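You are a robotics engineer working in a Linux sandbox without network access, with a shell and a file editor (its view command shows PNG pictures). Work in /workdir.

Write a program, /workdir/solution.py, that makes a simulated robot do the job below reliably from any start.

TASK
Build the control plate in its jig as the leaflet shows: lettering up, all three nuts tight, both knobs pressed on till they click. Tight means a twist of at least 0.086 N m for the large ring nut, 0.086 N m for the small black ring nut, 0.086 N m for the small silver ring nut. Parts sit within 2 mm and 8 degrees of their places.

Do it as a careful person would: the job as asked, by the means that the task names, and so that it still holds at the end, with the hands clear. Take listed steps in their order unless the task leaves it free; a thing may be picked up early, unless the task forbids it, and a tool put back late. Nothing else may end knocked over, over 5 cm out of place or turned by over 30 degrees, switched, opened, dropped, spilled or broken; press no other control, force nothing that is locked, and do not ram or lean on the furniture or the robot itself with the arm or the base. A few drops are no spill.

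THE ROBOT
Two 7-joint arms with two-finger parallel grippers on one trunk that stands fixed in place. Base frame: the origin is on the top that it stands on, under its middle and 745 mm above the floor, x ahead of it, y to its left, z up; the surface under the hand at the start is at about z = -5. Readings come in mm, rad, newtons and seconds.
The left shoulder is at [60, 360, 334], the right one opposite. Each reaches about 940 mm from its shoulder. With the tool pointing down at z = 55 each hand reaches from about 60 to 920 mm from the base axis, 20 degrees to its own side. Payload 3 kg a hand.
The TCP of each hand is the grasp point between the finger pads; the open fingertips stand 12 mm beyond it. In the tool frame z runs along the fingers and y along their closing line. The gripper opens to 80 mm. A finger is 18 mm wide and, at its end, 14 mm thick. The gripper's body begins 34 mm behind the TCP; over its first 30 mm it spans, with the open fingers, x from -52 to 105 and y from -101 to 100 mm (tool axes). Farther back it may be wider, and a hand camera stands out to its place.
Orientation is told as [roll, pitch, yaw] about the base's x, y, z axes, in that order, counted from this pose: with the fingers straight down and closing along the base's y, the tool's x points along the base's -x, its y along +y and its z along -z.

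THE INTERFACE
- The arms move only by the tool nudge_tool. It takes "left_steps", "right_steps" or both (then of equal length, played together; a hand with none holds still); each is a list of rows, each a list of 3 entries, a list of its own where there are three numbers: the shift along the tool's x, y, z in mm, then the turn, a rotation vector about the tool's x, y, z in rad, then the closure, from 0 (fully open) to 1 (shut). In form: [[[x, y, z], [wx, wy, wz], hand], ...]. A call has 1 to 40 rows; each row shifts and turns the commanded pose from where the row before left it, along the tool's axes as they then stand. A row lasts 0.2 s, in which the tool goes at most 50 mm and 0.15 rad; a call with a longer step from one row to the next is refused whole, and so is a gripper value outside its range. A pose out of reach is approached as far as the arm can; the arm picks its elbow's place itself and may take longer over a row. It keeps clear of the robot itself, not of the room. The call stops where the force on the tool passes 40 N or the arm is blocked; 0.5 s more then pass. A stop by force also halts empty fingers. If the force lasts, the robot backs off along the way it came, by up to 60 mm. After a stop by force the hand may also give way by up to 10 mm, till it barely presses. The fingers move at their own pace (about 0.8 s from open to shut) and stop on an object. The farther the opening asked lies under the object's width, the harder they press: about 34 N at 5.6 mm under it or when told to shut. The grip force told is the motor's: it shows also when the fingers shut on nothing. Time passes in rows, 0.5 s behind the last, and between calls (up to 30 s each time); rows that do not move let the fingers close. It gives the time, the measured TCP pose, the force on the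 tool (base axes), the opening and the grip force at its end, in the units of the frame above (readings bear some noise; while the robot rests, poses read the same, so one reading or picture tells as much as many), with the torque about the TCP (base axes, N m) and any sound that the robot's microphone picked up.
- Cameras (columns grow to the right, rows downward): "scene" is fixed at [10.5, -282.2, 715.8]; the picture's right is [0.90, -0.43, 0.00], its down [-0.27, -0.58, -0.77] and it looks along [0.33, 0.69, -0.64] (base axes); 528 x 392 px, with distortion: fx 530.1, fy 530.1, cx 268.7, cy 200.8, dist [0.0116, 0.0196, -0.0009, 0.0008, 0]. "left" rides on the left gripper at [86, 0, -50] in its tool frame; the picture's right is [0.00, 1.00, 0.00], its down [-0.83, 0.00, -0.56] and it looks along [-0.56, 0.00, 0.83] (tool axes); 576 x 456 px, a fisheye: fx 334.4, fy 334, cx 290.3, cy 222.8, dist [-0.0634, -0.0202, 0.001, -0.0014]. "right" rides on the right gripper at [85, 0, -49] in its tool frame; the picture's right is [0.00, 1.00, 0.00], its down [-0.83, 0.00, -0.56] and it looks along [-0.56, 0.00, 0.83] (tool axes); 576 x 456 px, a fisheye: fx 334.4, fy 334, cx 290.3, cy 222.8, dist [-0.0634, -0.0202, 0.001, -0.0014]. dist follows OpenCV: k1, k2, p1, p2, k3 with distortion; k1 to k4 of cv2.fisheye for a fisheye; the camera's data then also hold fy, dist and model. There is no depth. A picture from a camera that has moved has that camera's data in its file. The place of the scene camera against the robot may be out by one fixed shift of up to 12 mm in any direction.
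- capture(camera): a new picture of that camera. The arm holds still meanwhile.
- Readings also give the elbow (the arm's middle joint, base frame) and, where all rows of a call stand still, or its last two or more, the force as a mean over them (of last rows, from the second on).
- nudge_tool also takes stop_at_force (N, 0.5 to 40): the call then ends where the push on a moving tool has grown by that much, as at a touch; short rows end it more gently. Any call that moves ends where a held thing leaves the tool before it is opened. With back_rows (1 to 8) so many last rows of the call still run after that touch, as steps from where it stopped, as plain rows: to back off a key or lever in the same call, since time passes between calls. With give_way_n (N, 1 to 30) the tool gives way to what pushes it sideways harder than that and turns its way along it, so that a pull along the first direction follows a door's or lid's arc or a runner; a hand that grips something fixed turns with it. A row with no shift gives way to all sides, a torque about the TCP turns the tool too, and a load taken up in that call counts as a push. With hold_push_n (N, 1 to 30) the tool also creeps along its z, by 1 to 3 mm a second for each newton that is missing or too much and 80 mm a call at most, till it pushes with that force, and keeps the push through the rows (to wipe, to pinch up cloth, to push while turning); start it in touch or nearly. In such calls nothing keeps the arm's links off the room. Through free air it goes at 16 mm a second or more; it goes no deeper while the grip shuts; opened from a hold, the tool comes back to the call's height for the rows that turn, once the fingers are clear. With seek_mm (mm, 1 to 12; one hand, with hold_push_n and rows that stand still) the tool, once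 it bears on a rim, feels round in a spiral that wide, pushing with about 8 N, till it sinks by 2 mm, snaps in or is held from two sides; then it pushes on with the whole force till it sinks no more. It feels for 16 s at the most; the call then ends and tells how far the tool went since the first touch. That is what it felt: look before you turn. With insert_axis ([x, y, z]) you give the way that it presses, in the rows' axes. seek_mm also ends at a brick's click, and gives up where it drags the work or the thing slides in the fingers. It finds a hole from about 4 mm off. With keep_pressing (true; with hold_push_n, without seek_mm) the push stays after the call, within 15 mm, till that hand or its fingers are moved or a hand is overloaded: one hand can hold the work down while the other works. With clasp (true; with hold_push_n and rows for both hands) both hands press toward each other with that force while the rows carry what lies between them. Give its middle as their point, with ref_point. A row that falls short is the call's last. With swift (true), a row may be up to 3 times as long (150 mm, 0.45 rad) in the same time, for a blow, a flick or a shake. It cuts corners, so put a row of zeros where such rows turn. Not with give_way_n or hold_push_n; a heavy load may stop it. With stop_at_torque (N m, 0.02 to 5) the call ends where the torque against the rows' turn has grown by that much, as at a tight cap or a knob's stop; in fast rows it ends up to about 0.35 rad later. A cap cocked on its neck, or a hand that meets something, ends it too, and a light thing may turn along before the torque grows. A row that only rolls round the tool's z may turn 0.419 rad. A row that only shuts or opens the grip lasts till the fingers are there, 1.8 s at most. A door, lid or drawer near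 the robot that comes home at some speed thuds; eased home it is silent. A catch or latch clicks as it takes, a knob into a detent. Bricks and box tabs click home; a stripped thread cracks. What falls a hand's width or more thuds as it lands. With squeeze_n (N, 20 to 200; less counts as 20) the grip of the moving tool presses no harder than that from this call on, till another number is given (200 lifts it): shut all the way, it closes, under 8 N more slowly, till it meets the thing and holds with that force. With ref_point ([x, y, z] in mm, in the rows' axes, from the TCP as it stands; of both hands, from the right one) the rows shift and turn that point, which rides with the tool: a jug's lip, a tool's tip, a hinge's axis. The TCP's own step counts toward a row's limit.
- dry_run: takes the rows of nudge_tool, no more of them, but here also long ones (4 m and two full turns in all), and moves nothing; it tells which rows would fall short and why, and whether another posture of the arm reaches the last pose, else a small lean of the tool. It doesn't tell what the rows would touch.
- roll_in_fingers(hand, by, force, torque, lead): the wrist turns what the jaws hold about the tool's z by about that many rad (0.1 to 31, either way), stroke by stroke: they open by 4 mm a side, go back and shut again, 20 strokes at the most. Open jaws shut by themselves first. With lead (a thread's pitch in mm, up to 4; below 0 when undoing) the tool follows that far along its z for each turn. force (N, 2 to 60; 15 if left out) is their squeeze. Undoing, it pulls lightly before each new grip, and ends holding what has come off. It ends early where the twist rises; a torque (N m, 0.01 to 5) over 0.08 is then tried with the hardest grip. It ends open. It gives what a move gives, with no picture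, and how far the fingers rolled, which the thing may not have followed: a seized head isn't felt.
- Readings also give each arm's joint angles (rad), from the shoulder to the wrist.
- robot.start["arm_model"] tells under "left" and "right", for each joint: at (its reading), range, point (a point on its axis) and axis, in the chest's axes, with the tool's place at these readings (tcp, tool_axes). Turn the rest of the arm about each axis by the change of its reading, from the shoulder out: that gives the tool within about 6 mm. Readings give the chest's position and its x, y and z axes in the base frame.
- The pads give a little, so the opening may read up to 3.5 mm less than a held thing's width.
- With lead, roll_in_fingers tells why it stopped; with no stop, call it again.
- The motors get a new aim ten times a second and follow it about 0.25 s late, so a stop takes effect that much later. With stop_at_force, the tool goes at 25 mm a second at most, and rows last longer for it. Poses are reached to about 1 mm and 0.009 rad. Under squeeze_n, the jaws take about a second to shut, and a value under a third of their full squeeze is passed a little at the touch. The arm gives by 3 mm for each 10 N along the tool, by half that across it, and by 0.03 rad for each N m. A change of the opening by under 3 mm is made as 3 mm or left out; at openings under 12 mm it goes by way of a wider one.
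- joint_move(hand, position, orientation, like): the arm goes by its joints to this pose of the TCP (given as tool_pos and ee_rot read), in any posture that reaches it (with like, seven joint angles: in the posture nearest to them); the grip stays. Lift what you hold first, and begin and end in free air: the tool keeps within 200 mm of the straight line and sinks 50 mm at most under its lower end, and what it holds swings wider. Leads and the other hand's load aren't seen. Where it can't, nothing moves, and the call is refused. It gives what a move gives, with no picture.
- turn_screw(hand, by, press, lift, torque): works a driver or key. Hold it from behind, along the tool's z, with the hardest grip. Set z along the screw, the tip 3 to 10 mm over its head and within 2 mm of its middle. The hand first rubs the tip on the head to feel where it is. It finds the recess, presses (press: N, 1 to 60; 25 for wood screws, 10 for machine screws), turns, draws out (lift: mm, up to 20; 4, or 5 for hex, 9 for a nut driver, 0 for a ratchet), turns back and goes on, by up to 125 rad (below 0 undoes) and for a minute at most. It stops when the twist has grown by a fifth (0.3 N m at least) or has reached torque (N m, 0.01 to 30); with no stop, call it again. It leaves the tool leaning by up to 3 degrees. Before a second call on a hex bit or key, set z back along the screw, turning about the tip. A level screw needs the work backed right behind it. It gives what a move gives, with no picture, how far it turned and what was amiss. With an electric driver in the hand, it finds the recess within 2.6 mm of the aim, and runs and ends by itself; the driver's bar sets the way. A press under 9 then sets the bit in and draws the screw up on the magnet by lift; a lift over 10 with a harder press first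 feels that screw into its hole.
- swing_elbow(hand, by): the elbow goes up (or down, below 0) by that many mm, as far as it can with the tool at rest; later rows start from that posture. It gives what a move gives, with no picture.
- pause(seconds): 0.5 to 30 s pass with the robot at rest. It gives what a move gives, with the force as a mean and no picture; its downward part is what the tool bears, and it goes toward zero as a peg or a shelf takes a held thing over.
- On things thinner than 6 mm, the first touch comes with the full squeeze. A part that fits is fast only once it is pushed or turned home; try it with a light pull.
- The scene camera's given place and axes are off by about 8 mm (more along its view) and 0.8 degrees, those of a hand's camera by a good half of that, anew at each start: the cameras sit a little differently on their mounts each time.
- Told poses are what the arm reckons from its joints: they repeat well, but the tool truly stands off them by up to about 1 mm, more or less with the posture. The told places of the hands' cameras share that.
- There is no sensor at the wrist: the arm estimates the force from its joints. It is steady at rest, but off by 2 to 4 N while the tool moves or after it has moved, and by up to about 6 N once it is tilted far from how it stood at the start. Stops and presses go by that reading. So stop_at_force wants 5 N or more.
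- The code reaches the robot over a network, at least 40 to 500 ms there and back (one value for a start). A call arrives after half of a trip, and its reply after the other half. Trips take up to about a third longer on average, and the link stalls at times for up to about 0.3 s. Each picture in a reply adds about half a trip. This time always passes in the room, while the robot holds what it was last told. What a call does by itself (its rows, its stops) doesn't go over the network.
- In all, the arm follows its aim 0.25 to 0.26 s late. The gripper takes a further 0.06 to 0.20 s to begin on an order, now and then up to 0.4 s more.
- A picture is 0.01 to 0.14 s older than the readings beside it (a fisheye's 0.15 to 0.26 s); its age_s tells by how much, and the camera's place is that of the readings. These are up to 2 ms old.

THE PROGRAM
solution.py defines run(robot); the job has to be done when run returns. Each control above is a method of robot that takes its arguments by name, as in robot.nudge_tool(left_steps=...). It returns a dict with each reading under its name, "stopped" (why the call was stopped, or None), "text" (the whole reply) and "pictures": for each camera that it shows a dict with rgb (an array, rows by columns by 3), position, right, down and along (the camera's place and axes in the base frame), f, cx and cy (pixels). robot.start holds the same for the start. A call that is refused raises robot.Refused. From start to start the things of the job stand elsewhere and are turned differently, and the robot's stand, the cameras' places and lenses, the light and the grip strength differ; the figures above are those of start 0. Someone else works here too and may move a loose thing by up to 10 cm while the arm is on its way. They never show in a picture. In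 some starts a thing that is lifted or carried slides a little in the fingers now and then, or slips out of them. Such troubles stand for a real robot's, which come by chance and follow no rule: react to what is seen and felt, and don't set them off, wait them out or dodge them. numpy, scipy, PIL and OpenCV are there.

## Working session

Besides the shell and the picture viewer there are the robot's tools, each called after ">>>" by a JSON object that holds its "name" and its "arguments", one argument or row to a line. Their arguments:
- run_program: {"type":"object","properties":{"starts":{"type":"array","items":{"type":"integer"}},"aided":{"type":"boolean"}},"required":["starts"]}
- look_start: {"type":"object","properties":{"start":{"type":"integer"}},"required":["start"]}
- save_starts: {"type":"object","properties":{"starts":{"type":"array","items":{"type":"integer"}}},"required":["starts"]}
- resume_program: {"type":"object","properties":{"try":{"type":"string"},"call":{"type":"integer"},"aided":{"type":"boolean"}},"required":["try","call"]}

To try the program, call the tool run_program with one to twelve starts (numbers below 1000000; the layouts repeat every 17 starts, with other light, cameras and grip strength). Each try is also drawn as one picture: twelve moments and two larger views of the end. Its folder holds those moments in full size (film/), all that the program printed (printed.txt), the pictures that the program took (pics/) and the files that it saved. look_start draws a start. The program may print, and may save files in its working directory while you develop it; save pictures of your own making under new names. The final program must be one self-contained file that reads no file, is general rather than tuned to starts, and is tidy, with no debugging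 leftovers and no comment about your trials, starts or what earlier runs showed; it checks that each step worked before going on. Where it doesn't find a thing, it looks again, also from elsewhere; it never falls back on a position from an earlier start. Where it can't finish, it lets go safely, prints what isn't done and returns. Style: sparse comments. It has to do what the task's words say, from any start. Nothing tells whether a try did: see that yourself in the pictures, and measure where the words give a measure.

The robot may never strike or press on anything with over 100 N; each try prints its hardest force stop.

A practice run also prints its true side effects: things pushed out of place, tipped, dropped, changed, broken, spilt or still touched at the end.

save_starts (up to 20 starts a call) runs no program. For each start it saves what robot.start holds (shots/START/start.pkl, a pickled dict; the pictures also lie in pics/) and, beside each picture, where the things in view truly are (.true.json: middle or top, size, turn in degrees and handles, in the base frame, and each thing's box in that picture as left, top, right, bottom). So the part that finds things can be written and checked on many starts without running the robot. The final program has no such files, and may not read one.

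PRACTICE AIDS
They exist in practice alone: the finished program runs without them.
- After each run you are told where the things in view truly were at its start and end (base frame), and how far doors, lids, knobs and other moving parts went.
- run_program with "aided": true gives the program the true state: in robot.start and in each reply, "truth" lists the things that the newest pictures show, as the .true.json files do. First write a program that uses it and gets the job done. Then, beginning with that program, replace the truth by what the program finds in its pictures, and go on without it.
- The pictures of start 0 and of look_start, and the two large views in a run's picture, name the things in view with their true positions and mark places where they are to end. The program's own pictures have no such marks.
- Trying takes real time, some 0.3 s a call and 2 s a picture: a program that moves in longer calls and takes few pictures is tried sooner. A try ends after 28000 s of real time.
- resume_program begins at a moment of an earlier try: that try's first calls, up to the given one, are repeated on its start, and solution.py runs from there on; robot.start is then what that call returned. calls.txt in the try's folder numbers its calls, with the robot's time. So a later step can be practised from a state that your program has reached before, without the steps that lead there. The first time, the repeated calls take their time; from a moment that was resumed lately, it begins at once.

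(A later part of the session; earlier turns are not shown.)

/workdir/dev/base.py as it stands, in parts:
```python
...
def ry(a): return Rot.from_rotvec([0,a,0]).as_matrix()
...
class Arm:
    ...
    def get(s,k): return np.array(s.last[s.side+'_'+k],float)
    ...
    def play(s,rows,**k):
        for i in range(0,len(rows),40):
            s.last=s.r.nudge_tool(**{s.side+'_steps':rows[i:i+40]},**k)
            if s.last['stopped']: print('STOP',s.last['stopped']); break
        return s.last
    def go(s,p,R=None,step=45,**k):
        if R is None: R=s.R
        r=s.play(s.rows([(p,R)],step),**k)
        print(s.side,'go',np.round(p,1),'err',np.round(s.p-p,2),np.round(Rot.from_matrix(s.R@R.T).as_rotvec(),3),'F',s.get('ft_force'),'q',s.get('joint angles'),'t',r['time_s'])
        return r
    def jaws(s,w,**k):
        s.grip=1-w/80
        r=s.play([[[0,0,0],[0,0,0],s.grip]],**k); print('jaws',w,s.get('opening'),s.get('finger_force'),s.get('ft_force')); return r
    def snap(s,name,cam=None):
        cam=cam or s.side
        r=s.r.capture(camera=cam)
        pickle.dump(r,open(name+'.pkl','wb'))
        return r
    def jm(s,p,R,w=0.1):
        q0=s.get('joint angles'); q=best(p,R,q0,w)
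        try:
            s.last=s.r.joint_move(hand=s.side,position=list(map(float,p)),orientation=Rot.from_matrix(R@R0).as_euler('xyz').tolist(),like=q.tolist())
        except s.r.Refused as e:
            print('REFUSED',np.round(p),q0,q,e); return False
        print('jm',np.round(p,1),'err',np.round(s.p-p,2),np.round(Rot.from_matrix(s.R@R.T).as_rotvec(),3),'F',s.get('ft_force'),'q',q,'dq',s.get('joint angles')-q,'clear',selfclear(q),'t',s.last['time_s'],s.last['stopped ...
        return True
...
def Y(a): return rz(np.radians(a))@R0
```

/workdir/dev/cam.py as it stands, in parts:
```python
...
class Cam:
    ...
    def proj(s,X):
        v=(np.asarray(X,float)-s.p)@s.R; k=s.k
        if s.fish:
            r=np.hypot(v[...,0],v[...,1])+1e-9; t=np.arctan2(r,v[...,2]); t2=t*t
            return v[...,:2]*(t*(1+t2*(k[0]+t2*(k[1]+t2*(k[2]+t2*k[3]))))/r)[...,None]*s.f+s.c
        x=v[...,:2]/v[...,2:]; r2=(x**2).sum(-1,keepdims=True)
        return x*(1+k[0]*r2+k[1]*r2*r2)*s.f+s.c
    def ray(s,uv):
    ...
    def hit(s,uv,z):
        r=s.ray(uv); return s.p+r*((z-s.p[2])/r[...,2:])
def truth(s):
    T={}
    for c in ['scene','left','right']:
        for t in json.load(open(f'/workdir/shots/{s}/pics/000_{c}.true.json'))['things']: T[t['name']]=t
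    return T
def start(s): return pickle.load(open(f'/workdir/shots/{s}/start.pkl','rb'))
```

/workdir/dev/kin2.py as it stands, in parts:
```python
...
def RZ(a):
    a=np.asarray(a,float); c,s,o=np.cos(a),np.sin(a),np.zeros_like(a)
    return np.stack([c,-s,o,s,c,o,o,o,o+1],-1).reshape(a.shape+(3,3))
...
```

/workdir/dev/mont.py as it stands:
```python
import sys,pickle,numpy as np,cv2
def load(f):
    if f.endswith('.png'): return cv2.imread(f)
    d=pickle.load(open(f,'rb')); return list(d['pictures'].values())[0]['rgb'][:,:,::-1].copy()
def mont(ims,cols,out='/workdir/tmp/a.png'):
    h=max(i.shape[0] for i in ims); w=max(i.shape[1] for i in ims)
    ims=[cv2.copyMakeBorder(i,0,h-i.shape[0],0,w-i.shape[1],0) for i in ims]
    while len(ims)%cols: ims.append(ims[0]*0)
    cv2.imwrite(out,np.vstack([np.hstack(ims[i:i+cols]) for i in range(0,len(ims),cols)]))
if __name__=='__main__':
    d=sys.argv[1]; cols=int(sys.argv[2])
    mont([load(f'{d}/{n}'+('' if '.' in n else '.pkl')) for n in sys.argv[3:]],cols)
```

View /workdir/tmp/a.png

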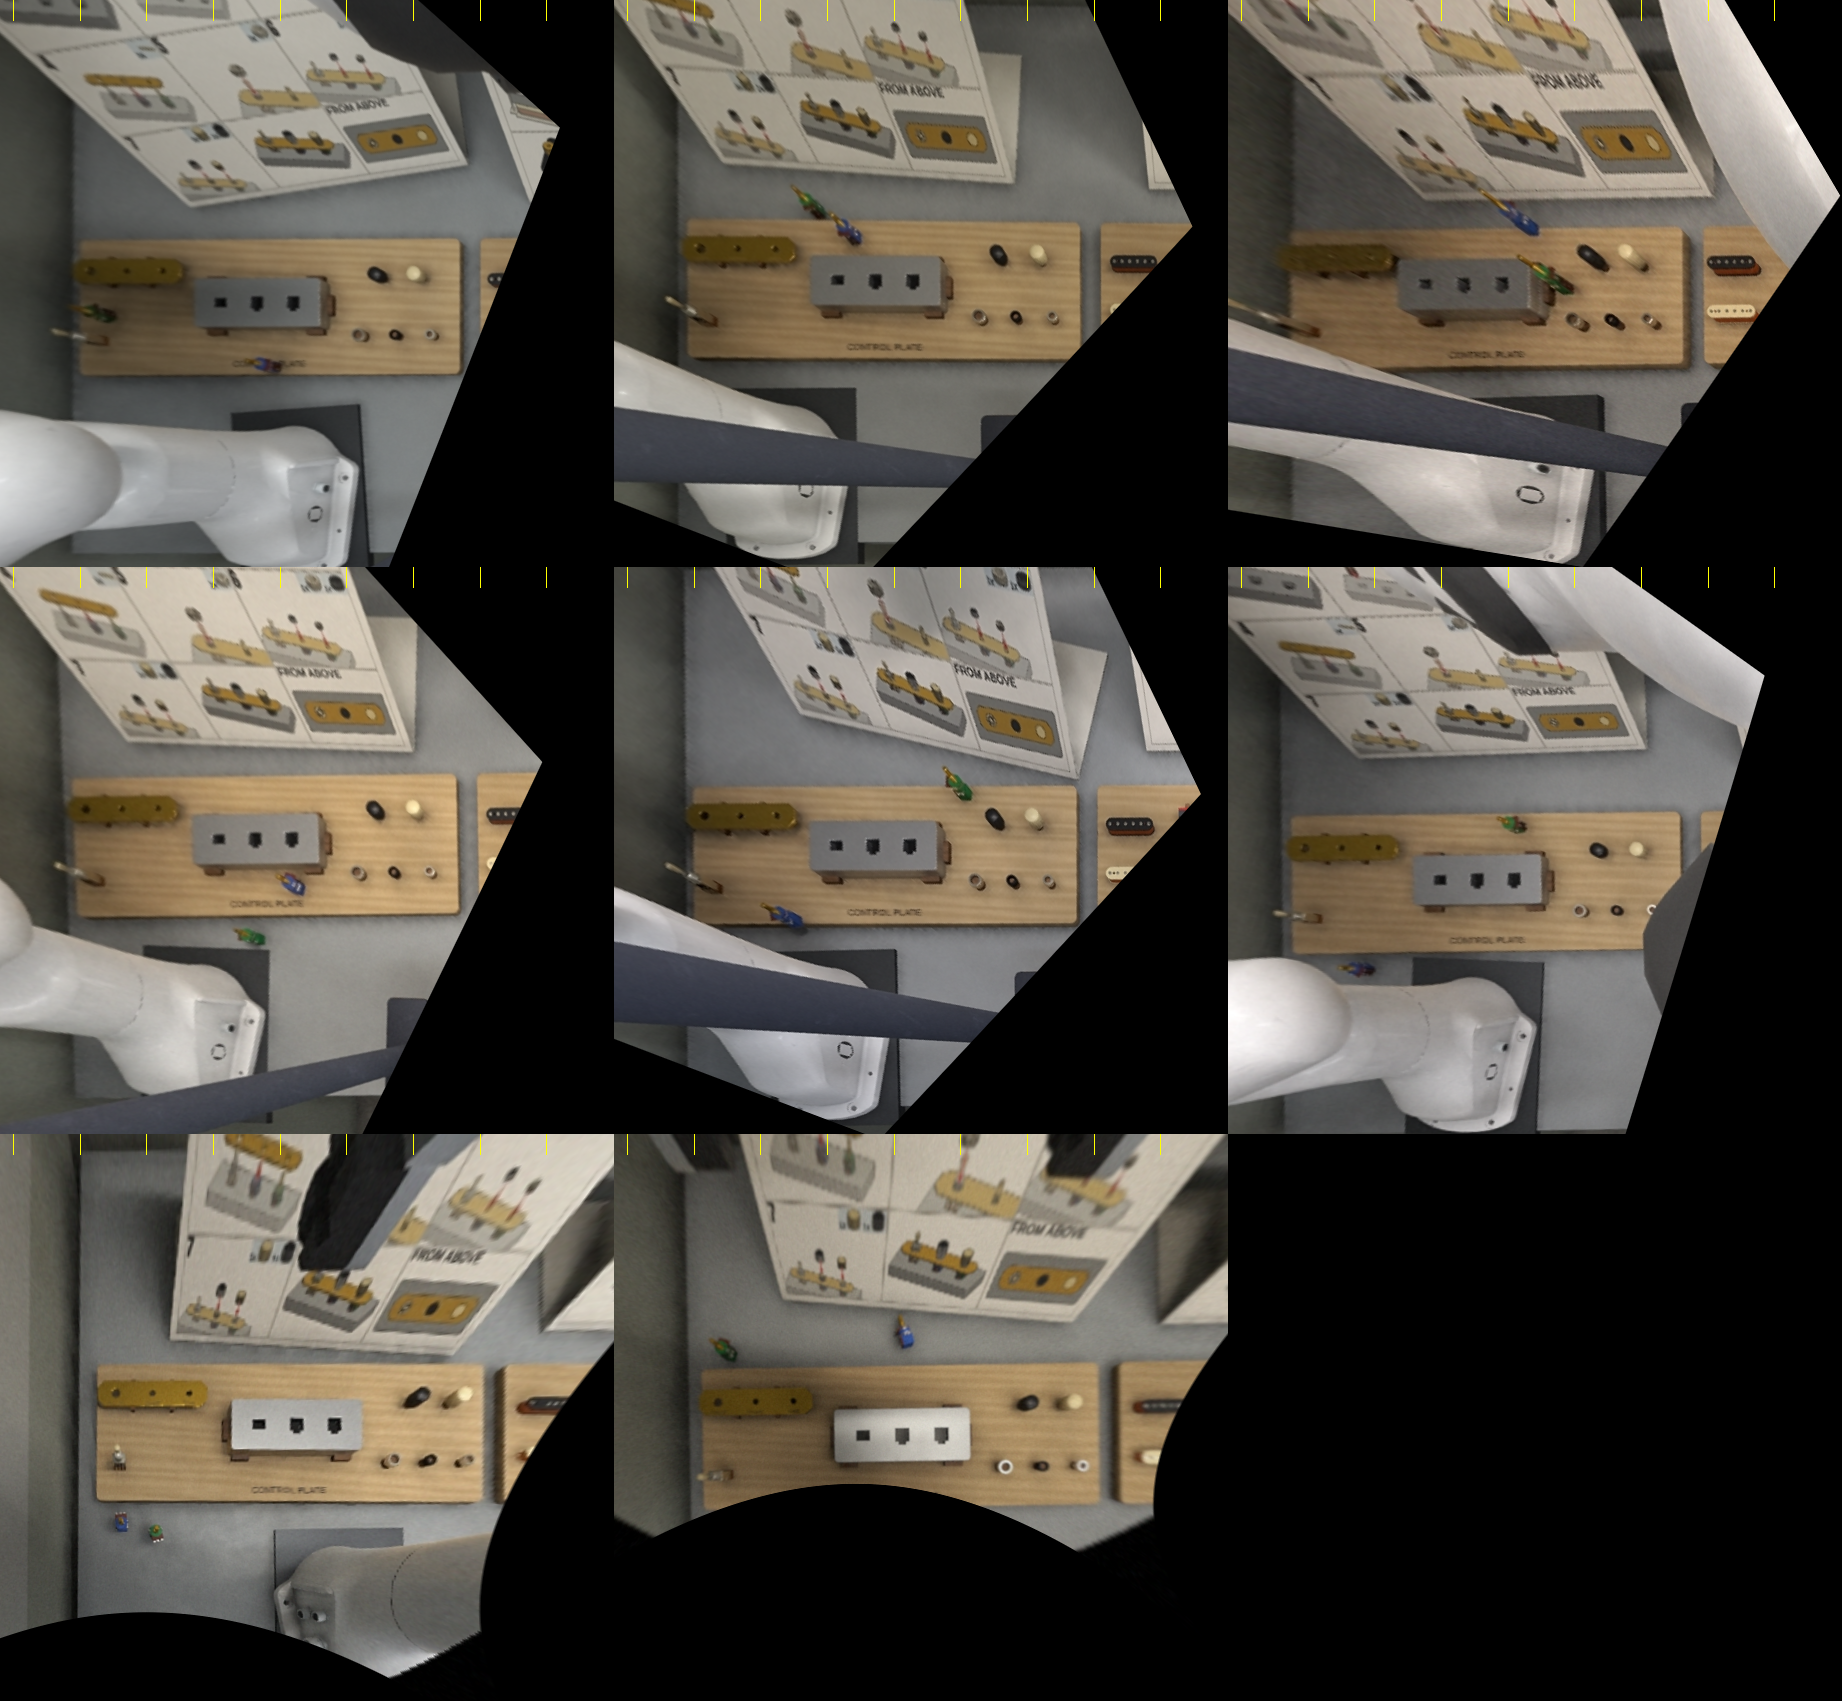

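```bash
cd /workdir/dev; python3 -c "
from mont import *
d='../runs/005_start0/'
def z(n,x,y,w=140,h=140,k=4):
    im=load(d+n+'.pkl')[y:y+h,x:x+w]; im=(255*(im/255.)**0.65).astype('uint8'); return cv2.resize(im,None,fx=k,fy=k,interpolation=cv2.INTER_CUBIC)
mont([z('blue170l',235,305),z('sw180',200,220,140,180,3.5),z('blue170l',70,310),z('blue170l',390,310),z('lrn',230,260),z('sc',130,20,170,170,3.3)],3)
"
```

```text
(no output)
```

View /workdir/tmp/a.png

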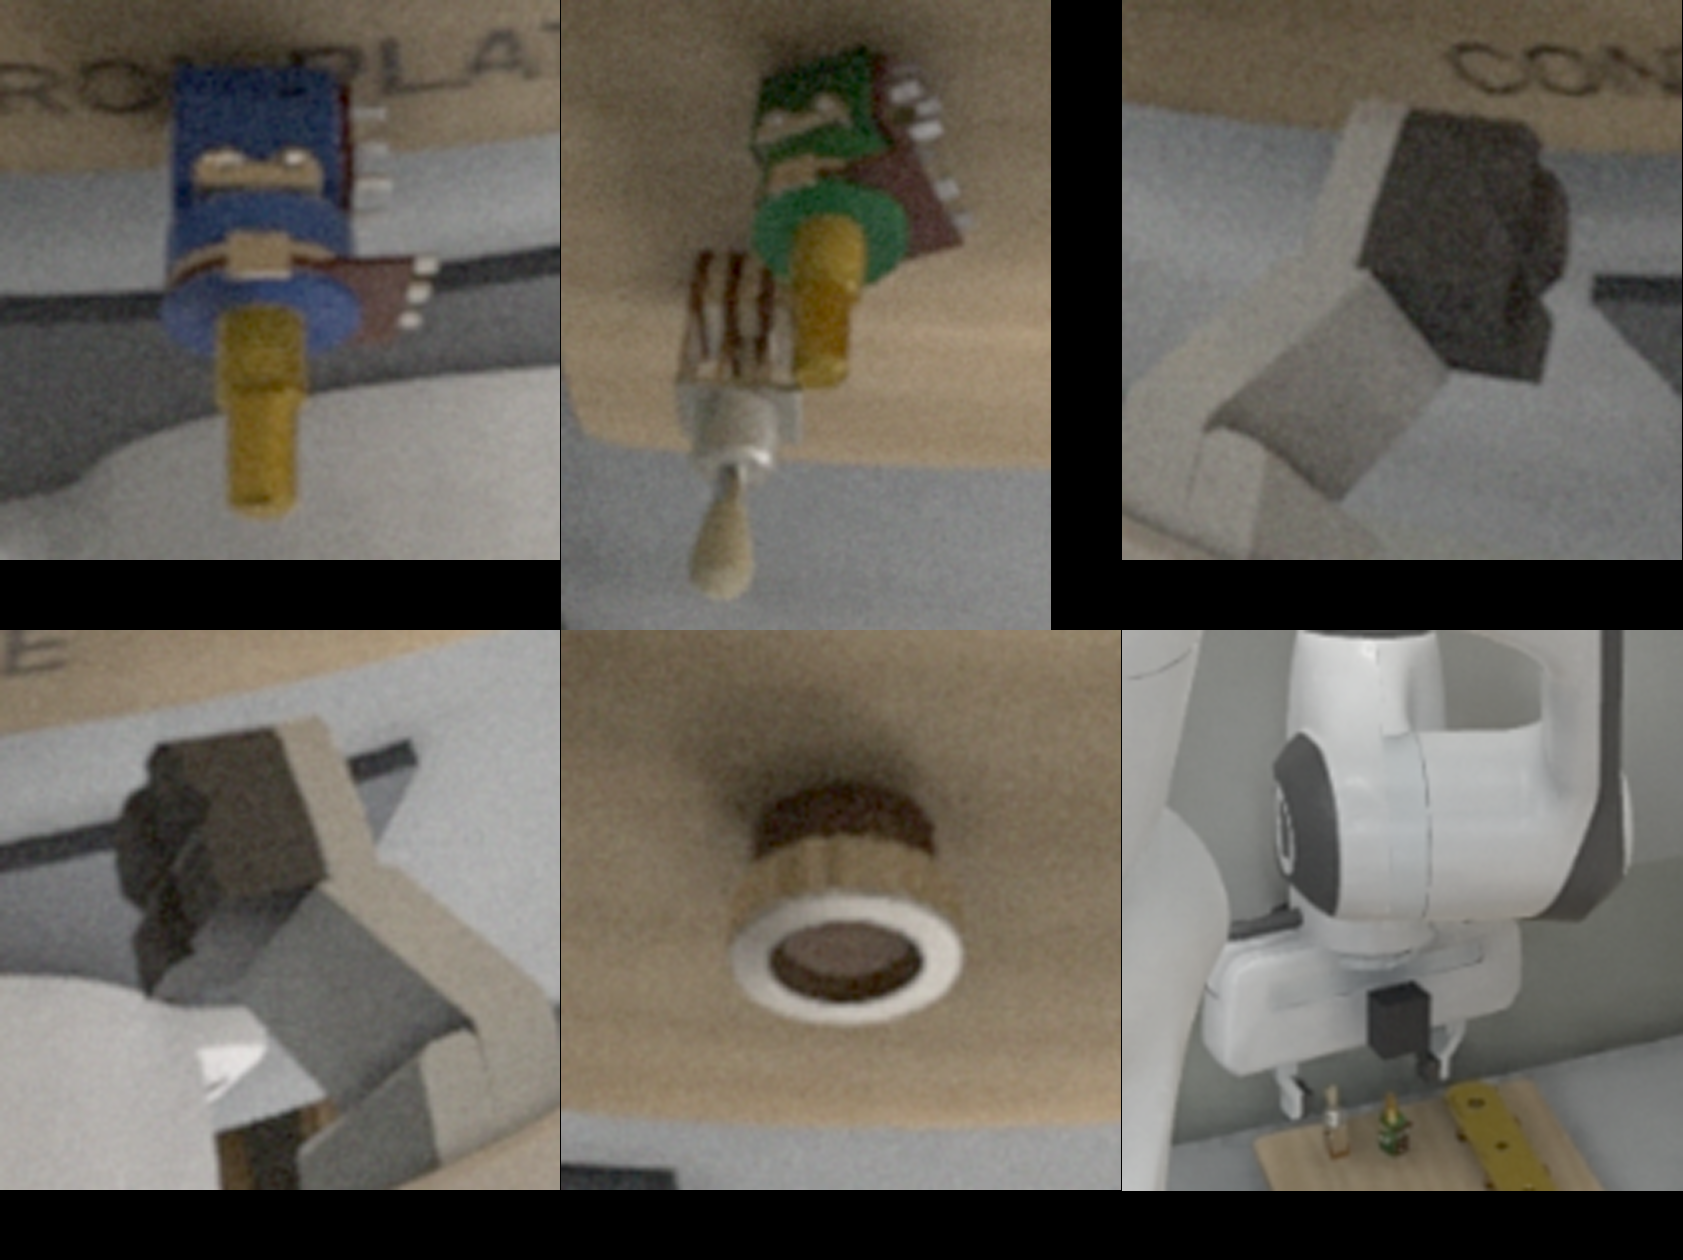

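```bash
cd /workdir; python3 dev/mont.py runs/005_start0 3 sw-90 sw0 sc; python3 -c "
import pickle
for n in ['sw180','sw-90','sw0']:
    p=pickle.load(open(f'runs/005_start0/{n}.pkl','rb'))['pictures']['left']; print(p['position'],p['along'])"; ls runs/005_start0/film
```

```text
[401.6 595.  131.4] [-0.5662  0.0291 -0.8238]
[328.2 672.6 128.3] [-0.2697 -0.5804 -0.7683]
[281.7 676.7 135.2] [ 0.0025 -0.5679 -0.8231]
00_0s.png
01_8s.png
02_13s.png
03_20s.png
04_26s.png
05_31s.png
06_31s.png
07_37s.png
08_43s.png
09_48s.png
10_50s.png
11_50s.png
```

View /workdir/tmp/a.png

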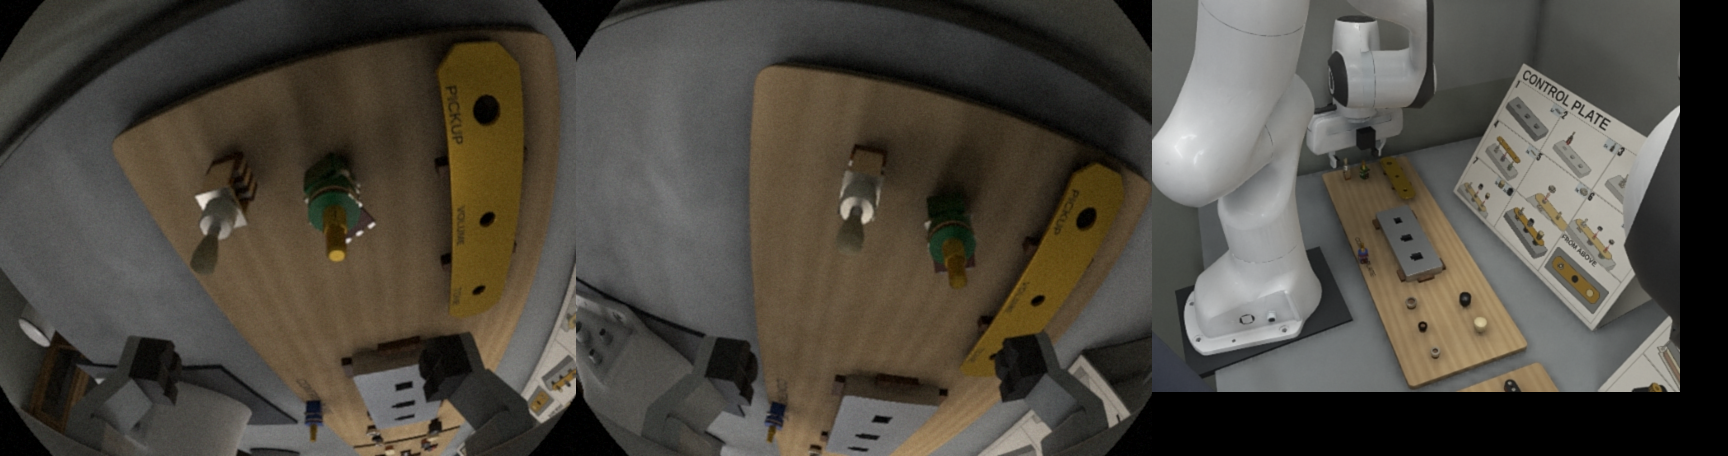

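```bash
cd /workdir; cat > dev/e4.py <<'EOF'
def run(robot):
    L=Arm(robot,'left'); Rr=Arm(robot,'right')
    Rr.go([500,-200,400],Y(0))
    L.jm(np.array([400,300,200]),Y(0))
    Rv=np.array([[0,-.56,.83],[1,0,0],[0,.83,.56]]).T
    Rv=Y(90)@ry(-0.9)
    Rr.go([400,-150,300],Rv); Rr.go([400,20,260],Rv); Rr.snap('h0')
    L.last=Rr.last
    L.go([400,300,200],Y(90)); pickle.dump(L.last,open('l1.pkl','wb')); Rr.snap('h1')
    L.go([400,300,200],Y(0));L.go([400,300,200],Y(-90)); pickle.dump(L.last,open('l2.pkl','wb'));Rr.snap('h2')
    Rr.last=L.last
    Rr.go([400,210,150],Rv); Rr.snap('h3'); L.last=Rr.last
    L.jaws(8); pickle.dump(L.last,open('l3.pkl','wb'));Rr.snap('h4'); L.snap('h5'); L.jaws(80)
    Rr.go([400,-250,350],Rv)
    L.jm(np.array([308,375,90]),Y(180),0)
    def n(rows,**k):
        p,R=L.p,L.R; r=L.play([[list(a),[0,0,0],0] for a in rows],**k)
        print(np.sum(rows,0),len(rows),k,'->',R.T@(L.p-p),Rot.from_matrix(R.T@L.R).as_rotvec(),L.p,L.get('ft_force'),r['time_s'])
    for i in range(3): n([[0,0,0]])
    for i in range(5): n([[0.3,0,0]])
    for i in range(5): n([[0,-0.5,0]])
    for i in range(3): n([[0,0,10]])
    for i in range(3): n([[0,0,-1]]*10)
    for i in range(3): n([[0,0,10]],stop_at_force=6)
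    for i in range(3): n([[0,0,-10]]+[[0,0,0]]*4)
    for i in range(4): n([[0,0,2]])
EOF
cat dev/kin2.py dev/base.py dev/e4.py > solution.py
```

```text
(no output)
```

>>> {"name": "run_program", "arguments": {
  "starts": [0],
  "aided": true
}}

```text
start 0: the program ran to its end; ended at 66 s after 47 calls; force stops 0; side effects: none; picture: runs/006_start0/film.png
truly, at the start (base frame, mm): toggle switch middle [275.0, 622.0, 35.0], turned -94.0 degrees; blue volume pot middle [218.0, 367.0, 31.0], turned -11.0 degrees; green tone pot middle [311.0, 605.0, 31.0], turned 22.0 degrees; brass control plate middle [372.0, 570.0, 17.0], turned -94.0 degrees; large ring nut middle [254.0, 238.0, 19.0], turned -94.0 degrees; small black ring nut middle [251.0, 186.0, 19.0], turned -94.0 degrees; black dome knob middle [337.0, 202.0, 25.0], turned -94.0 degrees; small silver ring nut middle [247.0, 134.0, 19.0], turned -94.0 degrees; cream dome knob middle [333.0, 146.0, 25.0], turned -94.0 degrees; control plate leaflet middle [582.0, 290.0, 128.0], turned -85.0 degrees; alloy jig middle [308.0, 375.0, 19.0], turned -94.0 degrees; double-coil pickup leaflet middle [522.0, -231.0, 128.0], turned -94.0 degrees; control plate work board middle [308.0, 375.0, 9.0], turned -94.0 degrees; black bobbin middle [319.0, 13.0, 15.0], turned -94.0 degrees; bar magnet middle [330.0, -88.0, 18.0], turned -94.0 degrees
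truly, at the end (base frame, mm): toggle switch middle [275.0, 622.0, 35.0], turned -94.0 degrees; blue volume pot middle [218.0, 367.0, 31.0], turned -11.0 degrees; green tone pot middle [311.0, 605.0, 31.0], turned 22.0 degrees; brass control plate middle [372.0, 570.0, 17.0], turned -94.0 degrees; large ring nut middle [254.0, 238.0, 19.0], turned -94.0 degrees; small black ring nut middle [251.0, 186.0, 19.0], turned -94.0 degrees; black dome knob middle [337.0, 202.0, 25.0], turned -94.0 degrees; small silver ring nut middle [247.0, 134.0, 19.0], turned -94.0 degrees; cream dome knob middle [333.0, 146.0, 25.0], turned -94.0 degrees; alloy jig middle [308.0, 375.0, 19.0], turned -94.0 degrees; control plate work board middle [308.0, 375.0, 9.0], turned -94.0 degrees; control plate leaflet middle [582.0, 290.0, 128.0], turned -85.0 degrees; double-coil pickup leaflet middle [522.0, -231.0, 128.0], turned -94.0 degrees; pickup base plate middle [269.0, -214.0, 34.0], turned -94.0 degrees; black bobbin middle [319.0, 13.0, 15.0], turned -94.0 degrees; humbucker work board middle [269.0, -214.0, 10.0], turned -94.0 degrees
7] [-1.7  0.   1.5] 37.8
[0.3 0.  0. ] 1 {} -> [ 1.299 -0.4    0.105] [0. 0. 0.] [309.3 375.1  89.6] [-1.2 -0.2  1.1] 38.6
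[0.3 0.  0. ] 1 {} -> [ 0.  -0.  -0.1] [ 0.     0.002 -0.   ] [309.3 375.1  89.7] [-1.3 -0.2  1.1] 39.4
[0.3 0.  0. ] 1 {} -> [-0.001 -0.1    0.1  ] [0. 0. 0.] [309.3 375.2  89.6] [-1.2 -0.2  1.2] 40.3
[ 0.  -0.5  0. ] 1 {} -> [ 0.   0.1 -0. ] [0. 0. 0.] [309.3 375.1  89.6] [-1.2 -0.2  1.2] 41.1
[ 0.  -0.5  0. ] 1 {} -> [ 0.501 -0.801 -0.195] [-0.    -0.002  0.   ] [309.8 375.9  89.8] [-1.2 -0.6  0.7] 41.9
[ 0.  -0.5  0. ] 1 {} -> [0. 0. 0.] [ 0.     0.002 -0.   ] [309.8 375.9  89.8] [-1.2 -0.7  0.7] 42.8
[ 0.  -0.5  0. ] 1 {} -> [-0.601 -1.299  0.101] [0. 0. 0.] [309.2 377.2  89.7] [-0.1 -0.8  0.4] 43.6
[ 0.  -0.5  0. ] 1 {} -> [0. 0. 0.] [-0.    -0.002  0.   ] [309.2 377.2  89.7] [-0.1 -0.8  0.4] 44.4
[ 0  0 10] 1 {} -> [ 0.372 -0.172  9.402] [-0.006 -0.005  0.001] [309.6 377.4  80.3] [-1.1 -0.5  1.4] 45.3
[ 0  0 10] 1 {} -> [-0.079  0.169 10.401] [0. 0. 0.] [309.5 377.2  69.9] [-1.5  0.   1.6] 46.1
[ 0  0 10] 1 {} -> [-0.281 -0.53   9.999] [0.001 0.    0.   ] [309.2 377.7  59.9] [-1.   0.2  1.3] 47.0
[  0   0 -10] 10 {} -> [ -0.12   0.12 -10.1 ] [-0.001  0.002  0.   ] [309.1 377.6  70. ] [-1.1 -1.3  1.1] 49.6
[  0   0 -10] 10 {} -> [ 0.2    0.028 -9.6  ] [0. 0. 0.] [309.3 377.6  79.6] [-1.5  0.   0.3] 52.2
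[  0   0 -10] 10 {} -> [ 0.4   -0.071 -9.9  ] [0. 0. 0.] [309.7 377.7  89.5] [-1.2  0.2  0.3] 54.9
[ 0  0 10] 1 {'stop_at_force': 6} -> [-0.4    0.072  9.4  ] [ 0.    -0.002 -0.   ] [309.3 377.6  80.1] [-0.9 -0.3  1.2] 55.9
[ 0  0 10] 1 {'stop_at_force': 6} -> [ 0.021  0.069 10.2  ] [0. 0. 0.] [309.3 377.5  69.9] [-1.1 -0.8  2. ] 56.9
[ 0  0 10] 1 {'stop_at_force': 6} -> [-0.18  -0.43  10.099] [0.001 0.    0.   ] [309.1 377.9  59.8] [-0.9 -0.9  1.9] 57.9
[  0   0 -10] 5 {} -> [ -0.12    0.421 -10.199] [-0.001  0.002  0.   ] [309.  377.5  70. ] [-0.6 -0.2  0.2] 59.6
[  0   0 -10] 5 {} -> [  0.3    -0.17  -10.201] [0. 0. 0.] [309.3 377.7  80.2] [-1.3 -0.5  1.1] 61.2
[  0   0 -10] 5 {} -> [ 0.1    0.129 -9.7  ] [0. 0. 0.] [309.4 377.6  89.9] [-1.8  0.1 -0.2] 62.8
[0 0 2] 1 {} -> [-0.2   -0.107  2.3  ] [ 0.    -0.002 -0.   ] [309.2 377.7  87.6] [-0.7 -0.4  0.6] 63.6
[0 0 2] 1 {} -> [0.103 0.396 1.401] [0. 0. 0.] [309.3 377.3  86.2] [-0.7 -0.2  0.8] 64.5
[0 0 2] 1 {} -> [-0.196 -0.206  2.   ] [0. 0. 0.] [309.1 377.5  84.2] [-0.9 -0.1  0.8] 65.3
[0 0 2] 1 {} -> [-0.095 -0.107  2.5  ] [0. 0. 0.] [309.  377.6  81.7] [-1.   0.2  1.1] 66.1
```

```bash
cd /workdir; head -14 runs/006_start0/printed.txt | cut -c1-200;  python3 dev/mont.py runs/006_start0 3 h0 h1 h2 h3 h4 h5
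```

```text
right go [ 500 -200  400] err [-0.1  0.3  0.4] [ 0.002 -0.005  0.   ] F [ 1.3  1.2 -1.8] q [ 0.356 -0.286 -0.007  2.204 -0.002  1.216  0.351] t 2.0
jm [400 300 200] err [ 0.3 -0.1  0. ] [ 0.     0.005 -0.002] F [-1.1 -0.3  0.9] q [ 0.271 -0.396 -0.11   2.868 -0.068  0.669  0.224] dq [-0.006  0.003  0.007 -0.004  0.005  0.005 -0.006] clear [90.509
right go [ 400 -150  300] err [-1.4  0.1 -0.5] [-0.003  0.003  0.004] F [ 2.   1.1 -1.5] q [ 1.164 -0.744 -0.867  2.84   0.564  0.555 -1.669] t 7.1
right go [400  20 260] err [ 1.2 -0.1 -0.5] [-0.001  0.006 -0.004] F [ 2.1  1.8 -2.1] q [ 2.145 -0.567 -1.318  2.588  1.03   0.126 -1.873] t 8.5
left go [400 300 200] err [-0.1 -0.1  0.1] [-0.004 -0.007  0.007] F [-0.7  0.   1.2] q [-0.007 -0.405  0.206  2.873  0.136  0.663  1.656] t 11.7
left go [400 300 200] err [0.  0.1 0.2] [ 0.004 -0.    -0.009] F [-0.9  0.2  1.2] q [ 0.243 -0.394 -0.077  2.868 -0.052  0.67   0.204] t 15.0
left go [400 300 200] err [-0.2 -0.3  0.4] [-0.003  0.004  0.002] F [-0.7 -0.5  2. ] q [ 0.522 -0.421 -0.394  2.861 -0.243  0.689 -1.222] t 18.0
right go [400 210 150] err [ 0.5 -0.8  1.7] [-0.003 -0.006  0.   ] F [ 1.8  1.  -1.5] q [ 1.805  0.684 -0.883  2.046  2.065  0.819 -2.1  ] t 21.2
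jaws 8 8.4 0.0 [-1.2 -0.4  0.9]
jaws 80 80.0 0.1 [-1.1 -0.4  0.8]
right go [ 400 -250  350] err [ 1.6  0.4 -1.3] [-0.003  0.001  0.007] F [ 1.8  2.9 -1.5] q [ 0.757 -0.827 -0.77   2.766  0.435  0.946 -1.681] t 28.4
jm [308 375  90] err [-0.1 -0.3 -0.3] [ 0.002 -0.003 -0.002] F [-1.7 -0.1  1.5] q [-2.232 -0.295  1.963  2.728 -2.383 -0.401 -0.971] dq [ 0.05  -0.021 -0.059  0.016  0.065 -0.009 -0.071] clear [78.479
[0 0 0] 1 {} -> [ 0.2   -0.     0.001] [ 0.001 -0.    -0.001] [308.1 374.7  89.7] [-1.6  0.   1.6] 34.5
[0 0 0] 1 {} -> [0. 0. 0.] [0. 0. 0.] [308.1 374.7  89.7] [-1.7 -0.1  1.6] 35.3
```

View /workdir/tmp/a.png

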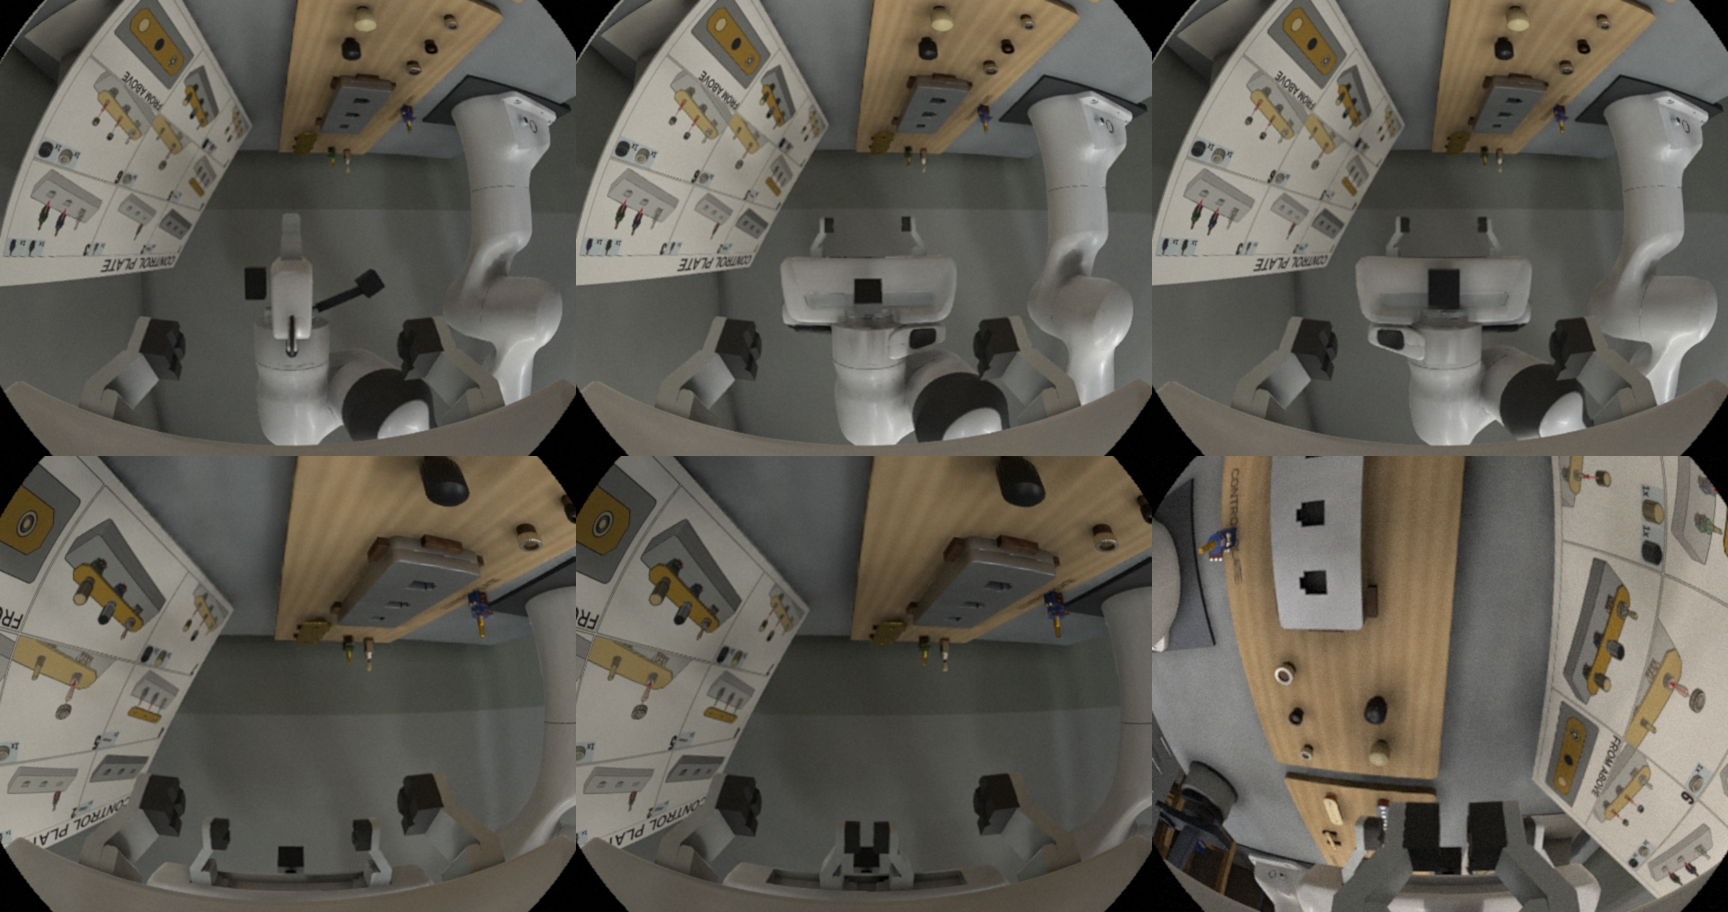

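```bash
cd /workdir/dev; cat >> cam.py <<'EOF'
def pic(f,cam=None):
    d=pickle.load(open(f,'rb'))['pictures']; return d[cam] if cam else list(d.values())[0]
def rect(c,o,A,xr,yr,k=8,grid=10,gamma=0.7):
    gx,gy=np.meshgrid(np.arange(xr[0],xr[1],1/k),np.arange(yr[1],yr[0],-1/k))
    uv=c.proj(np.stack([gx,gy,gx*0],-1)@A.T+o).astype(np.float32)
    im=cv2.remap(np.ascontiguousarray(c.rgb[:,:,::-1]),uv[...,0],uv[...,1],cv2.INTER_CUBIC)
    im=(255*(im/255.)**gamma).astype('uint8')
    for x in range(-300,300,grid):
        for y in range(-300,300,grid):
            cv2.circle(im,(int(round((x-xr[0])*k)),int(round((yr[1]-y)*k))),3 if x==0 and y==0 else 1,(0,255,255) if x%50 and y%50 else (0,0,255),-1)
    return im
EOF
python3 -c "
from cam import *
from mont import mont
from kin2 import *
d='../runs/005_start0/'
A=RZ(np.radians(-94))
mont([rect(Cam(pic(d+'jig180h.pkl')),[308,375,28],A,(-105,105),(-45,45),7),rect(Cam(pic(d+'sw180.pkl')),[372,570,18],A,(-105,105),(-30,30),7)],1)
"
```

```text
(no output)
```

View /workdir/tmp/a.png

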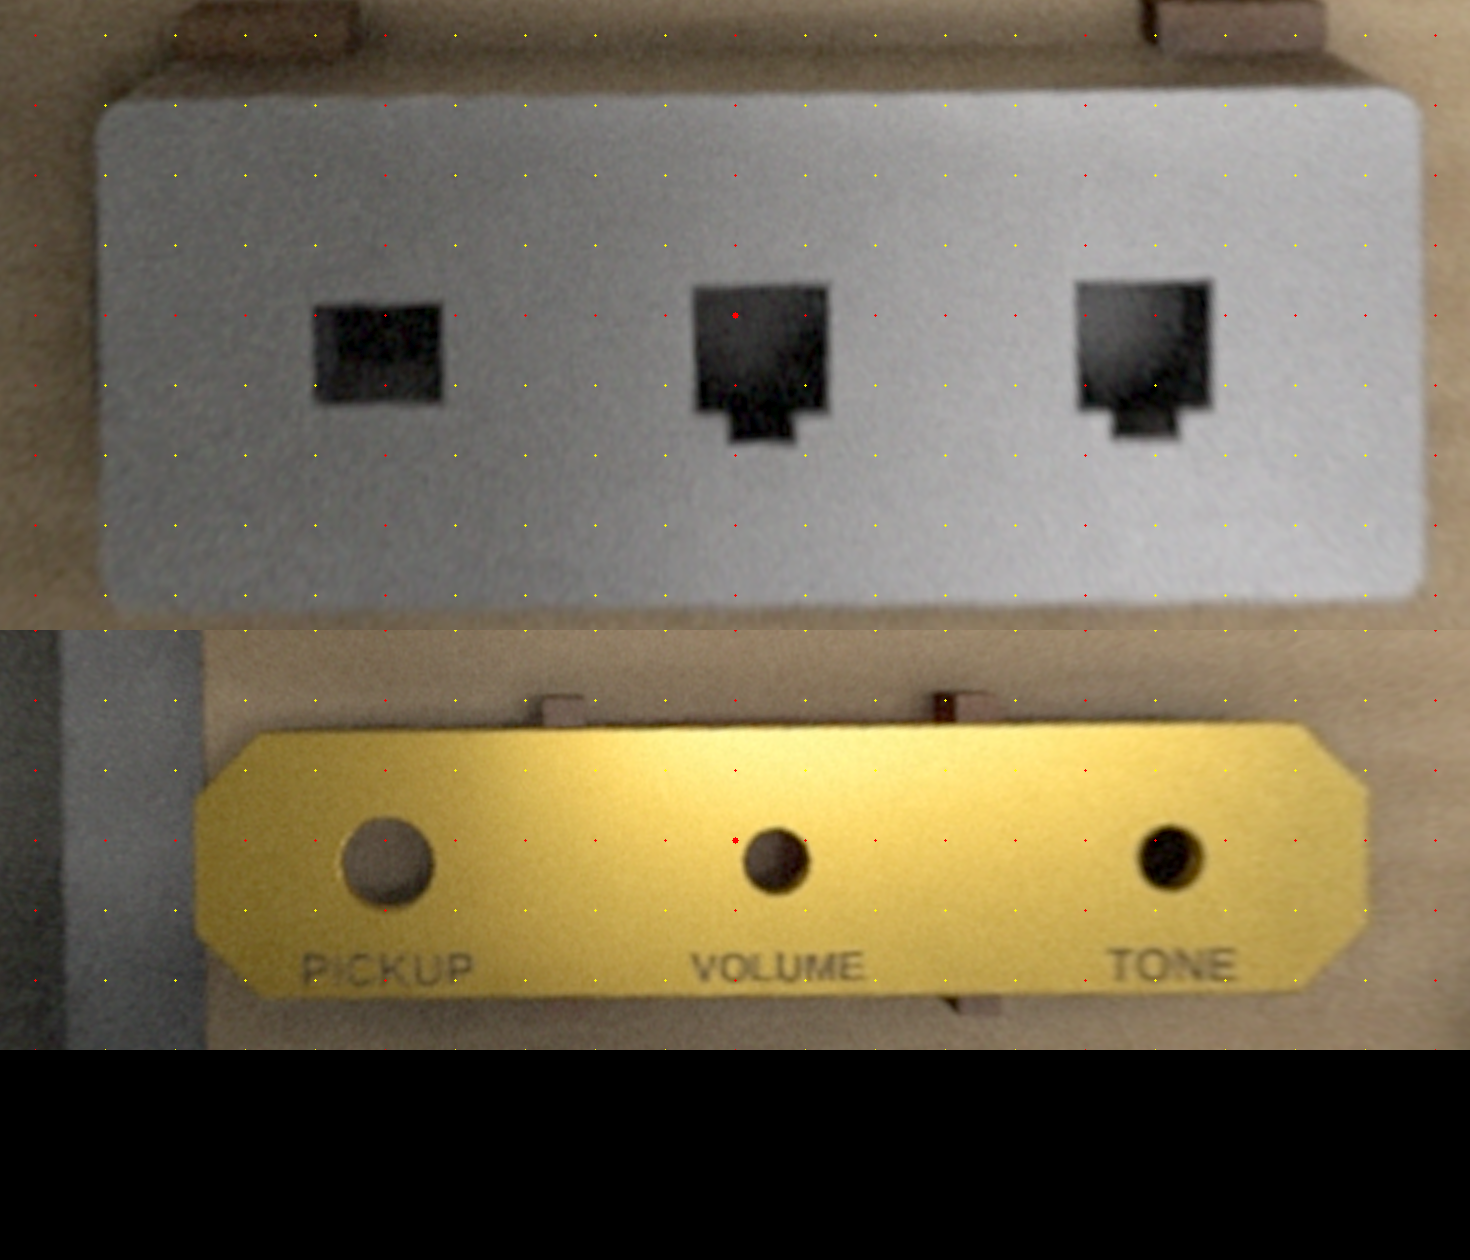

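```bash
cd /workdir/dev; python3 -c "
from cam import *
N=[];D=[]
for s,a,b in [(2,(1070-1056,160),(1225-1056,388)),(9,(15,120),(155,388)),(4,(801-528,460-392),(821-528,630-392)),(12,(20,400-392),(135,780-392)),(15,(10,800-784),(160,1170-784)),(13,(535-528,595-392),(690-528,780-392))]:
    c=Cam(start(s)['pictures']['scene']); n=np.cross(c.ray(a),c.ray(b)); n/=np.linalg.norm(n); N.append(n); D.append(n@c.p)
N=np.array(N);D=np.array(D)
for z in [100,300,500,700,900]:
    x=np.linalg.lstsq(N[:,:2],D-N[:,2]*z,rcond=None)[0]; print(z,x,(N[:,:2]@x+N[:,2]*z-D).round())
c=Cam(start(7)['pictures']['scene']); print(c.hit([[830-528,1150-784]],100),c.hit([[810-528,1165-784]],20))
c=Cam(start(0)['pictures']['scene']); print(c.hit([[202,319],[33,366],[23,290]],0))
for s in range(17):
    T=truth(s); j=T['alloy jig']; a=np.radians(j['yaw']); A=np.array([[np.cos(a),-np.sin(a)],[np.sin(a),np.cos(a)]])
    t=T.get('double-coil pickup leaflet')
    if t: print(s,((np.array(t['centre'][:2])-j['centre'][:2])@A).round(),t['yaw']-j['yaw'],start(s)['left_joint angles'])
"
```

```text
100 [-20.63886925  10.48572571] [ 21.   9.  -8.   2. -14. -13.]
300 [-56.38002724  -1.2964888 ] [ 15.  11. -11.   5.  -9. -14.]
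500 [-92.12118524 -13.07870332] [  9.  13. -15.   8.  -5. -14.]
700 [-127.86234323  -24.86091783] [  3.  15. -18.  11.  -1. -15.]
900 [-163.60350122  -36.64313235] [ -3.  18. -21.  14.   4. -15.]
[[ 51.96205387  21.84997597 100.        ]] [[10.44300992 23.74685678 20.        ]]
[[ 1.45903192e+02  2.64059569e+02  0.00000000e+00]
 [-1.17199854e+02  2.91432724e+02  0.00000000e+00]
 [-1.15331975e+02  4.57482298e+02  1.13686838e-13]]
0 [590. 256.] 0.0 [0.082, -1.026, -0.262, 2.796, -0.229, 1.361, -0.007]
1 [589. 256.] 0.0 [-0.316, -0.328, 0.012, 2.532, 0.005, 0.937, -0.307]
3 [591. 252.] 0.0 [-0.353, -0.391, 0.019, 2.611, 0.009, 0.922, -0.342]
4 [591. 253.] 0.0 [-1.196, -0.791, -0.051, 2.752, -0.037, 1.182, -1.213]
5 [590. 252.] 0.0 [-0.374, -0.44, -0.01, 2.506, -0.003, 1.072, -0.379]
6 [588. 257.] 0.0 [0.077, -0.777, -0.524, 2.852, -0.419, 1.035, -0.089]
7 [593. 249.] 0.0 [-0.311, -0.433, -0.005, 2.44, -0.003, 1.133, -0.316]
8 [589. 256.] 0.0 [-0.485, -0.723, 0.005, 2.69, 0.009, 1.176, -0.48]
11 [589. 256.] 0.0 [-0.576, -0.419, 0.012, 2.745, 0.007, 0.815, -0.569]
12 [590. 255.] 0.0 [-0.363, -0.433, 0.009, 2.461, 0.003, 1.112, -0.356]
13 [591. 251.] 0.0 [-0.314, -0.869, -0.052, 2.73, -0.042, 1.281, -0.335]
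14 [592. 250.] 0.0 [0.091, -0.878, -0.37, 2.838, -0.307, 1.166, -0.026]
15 [591. 250.] 0.0 [0.089, -0.942, -0.541, 2.861, -0.466, 1.189, -0.063]
```

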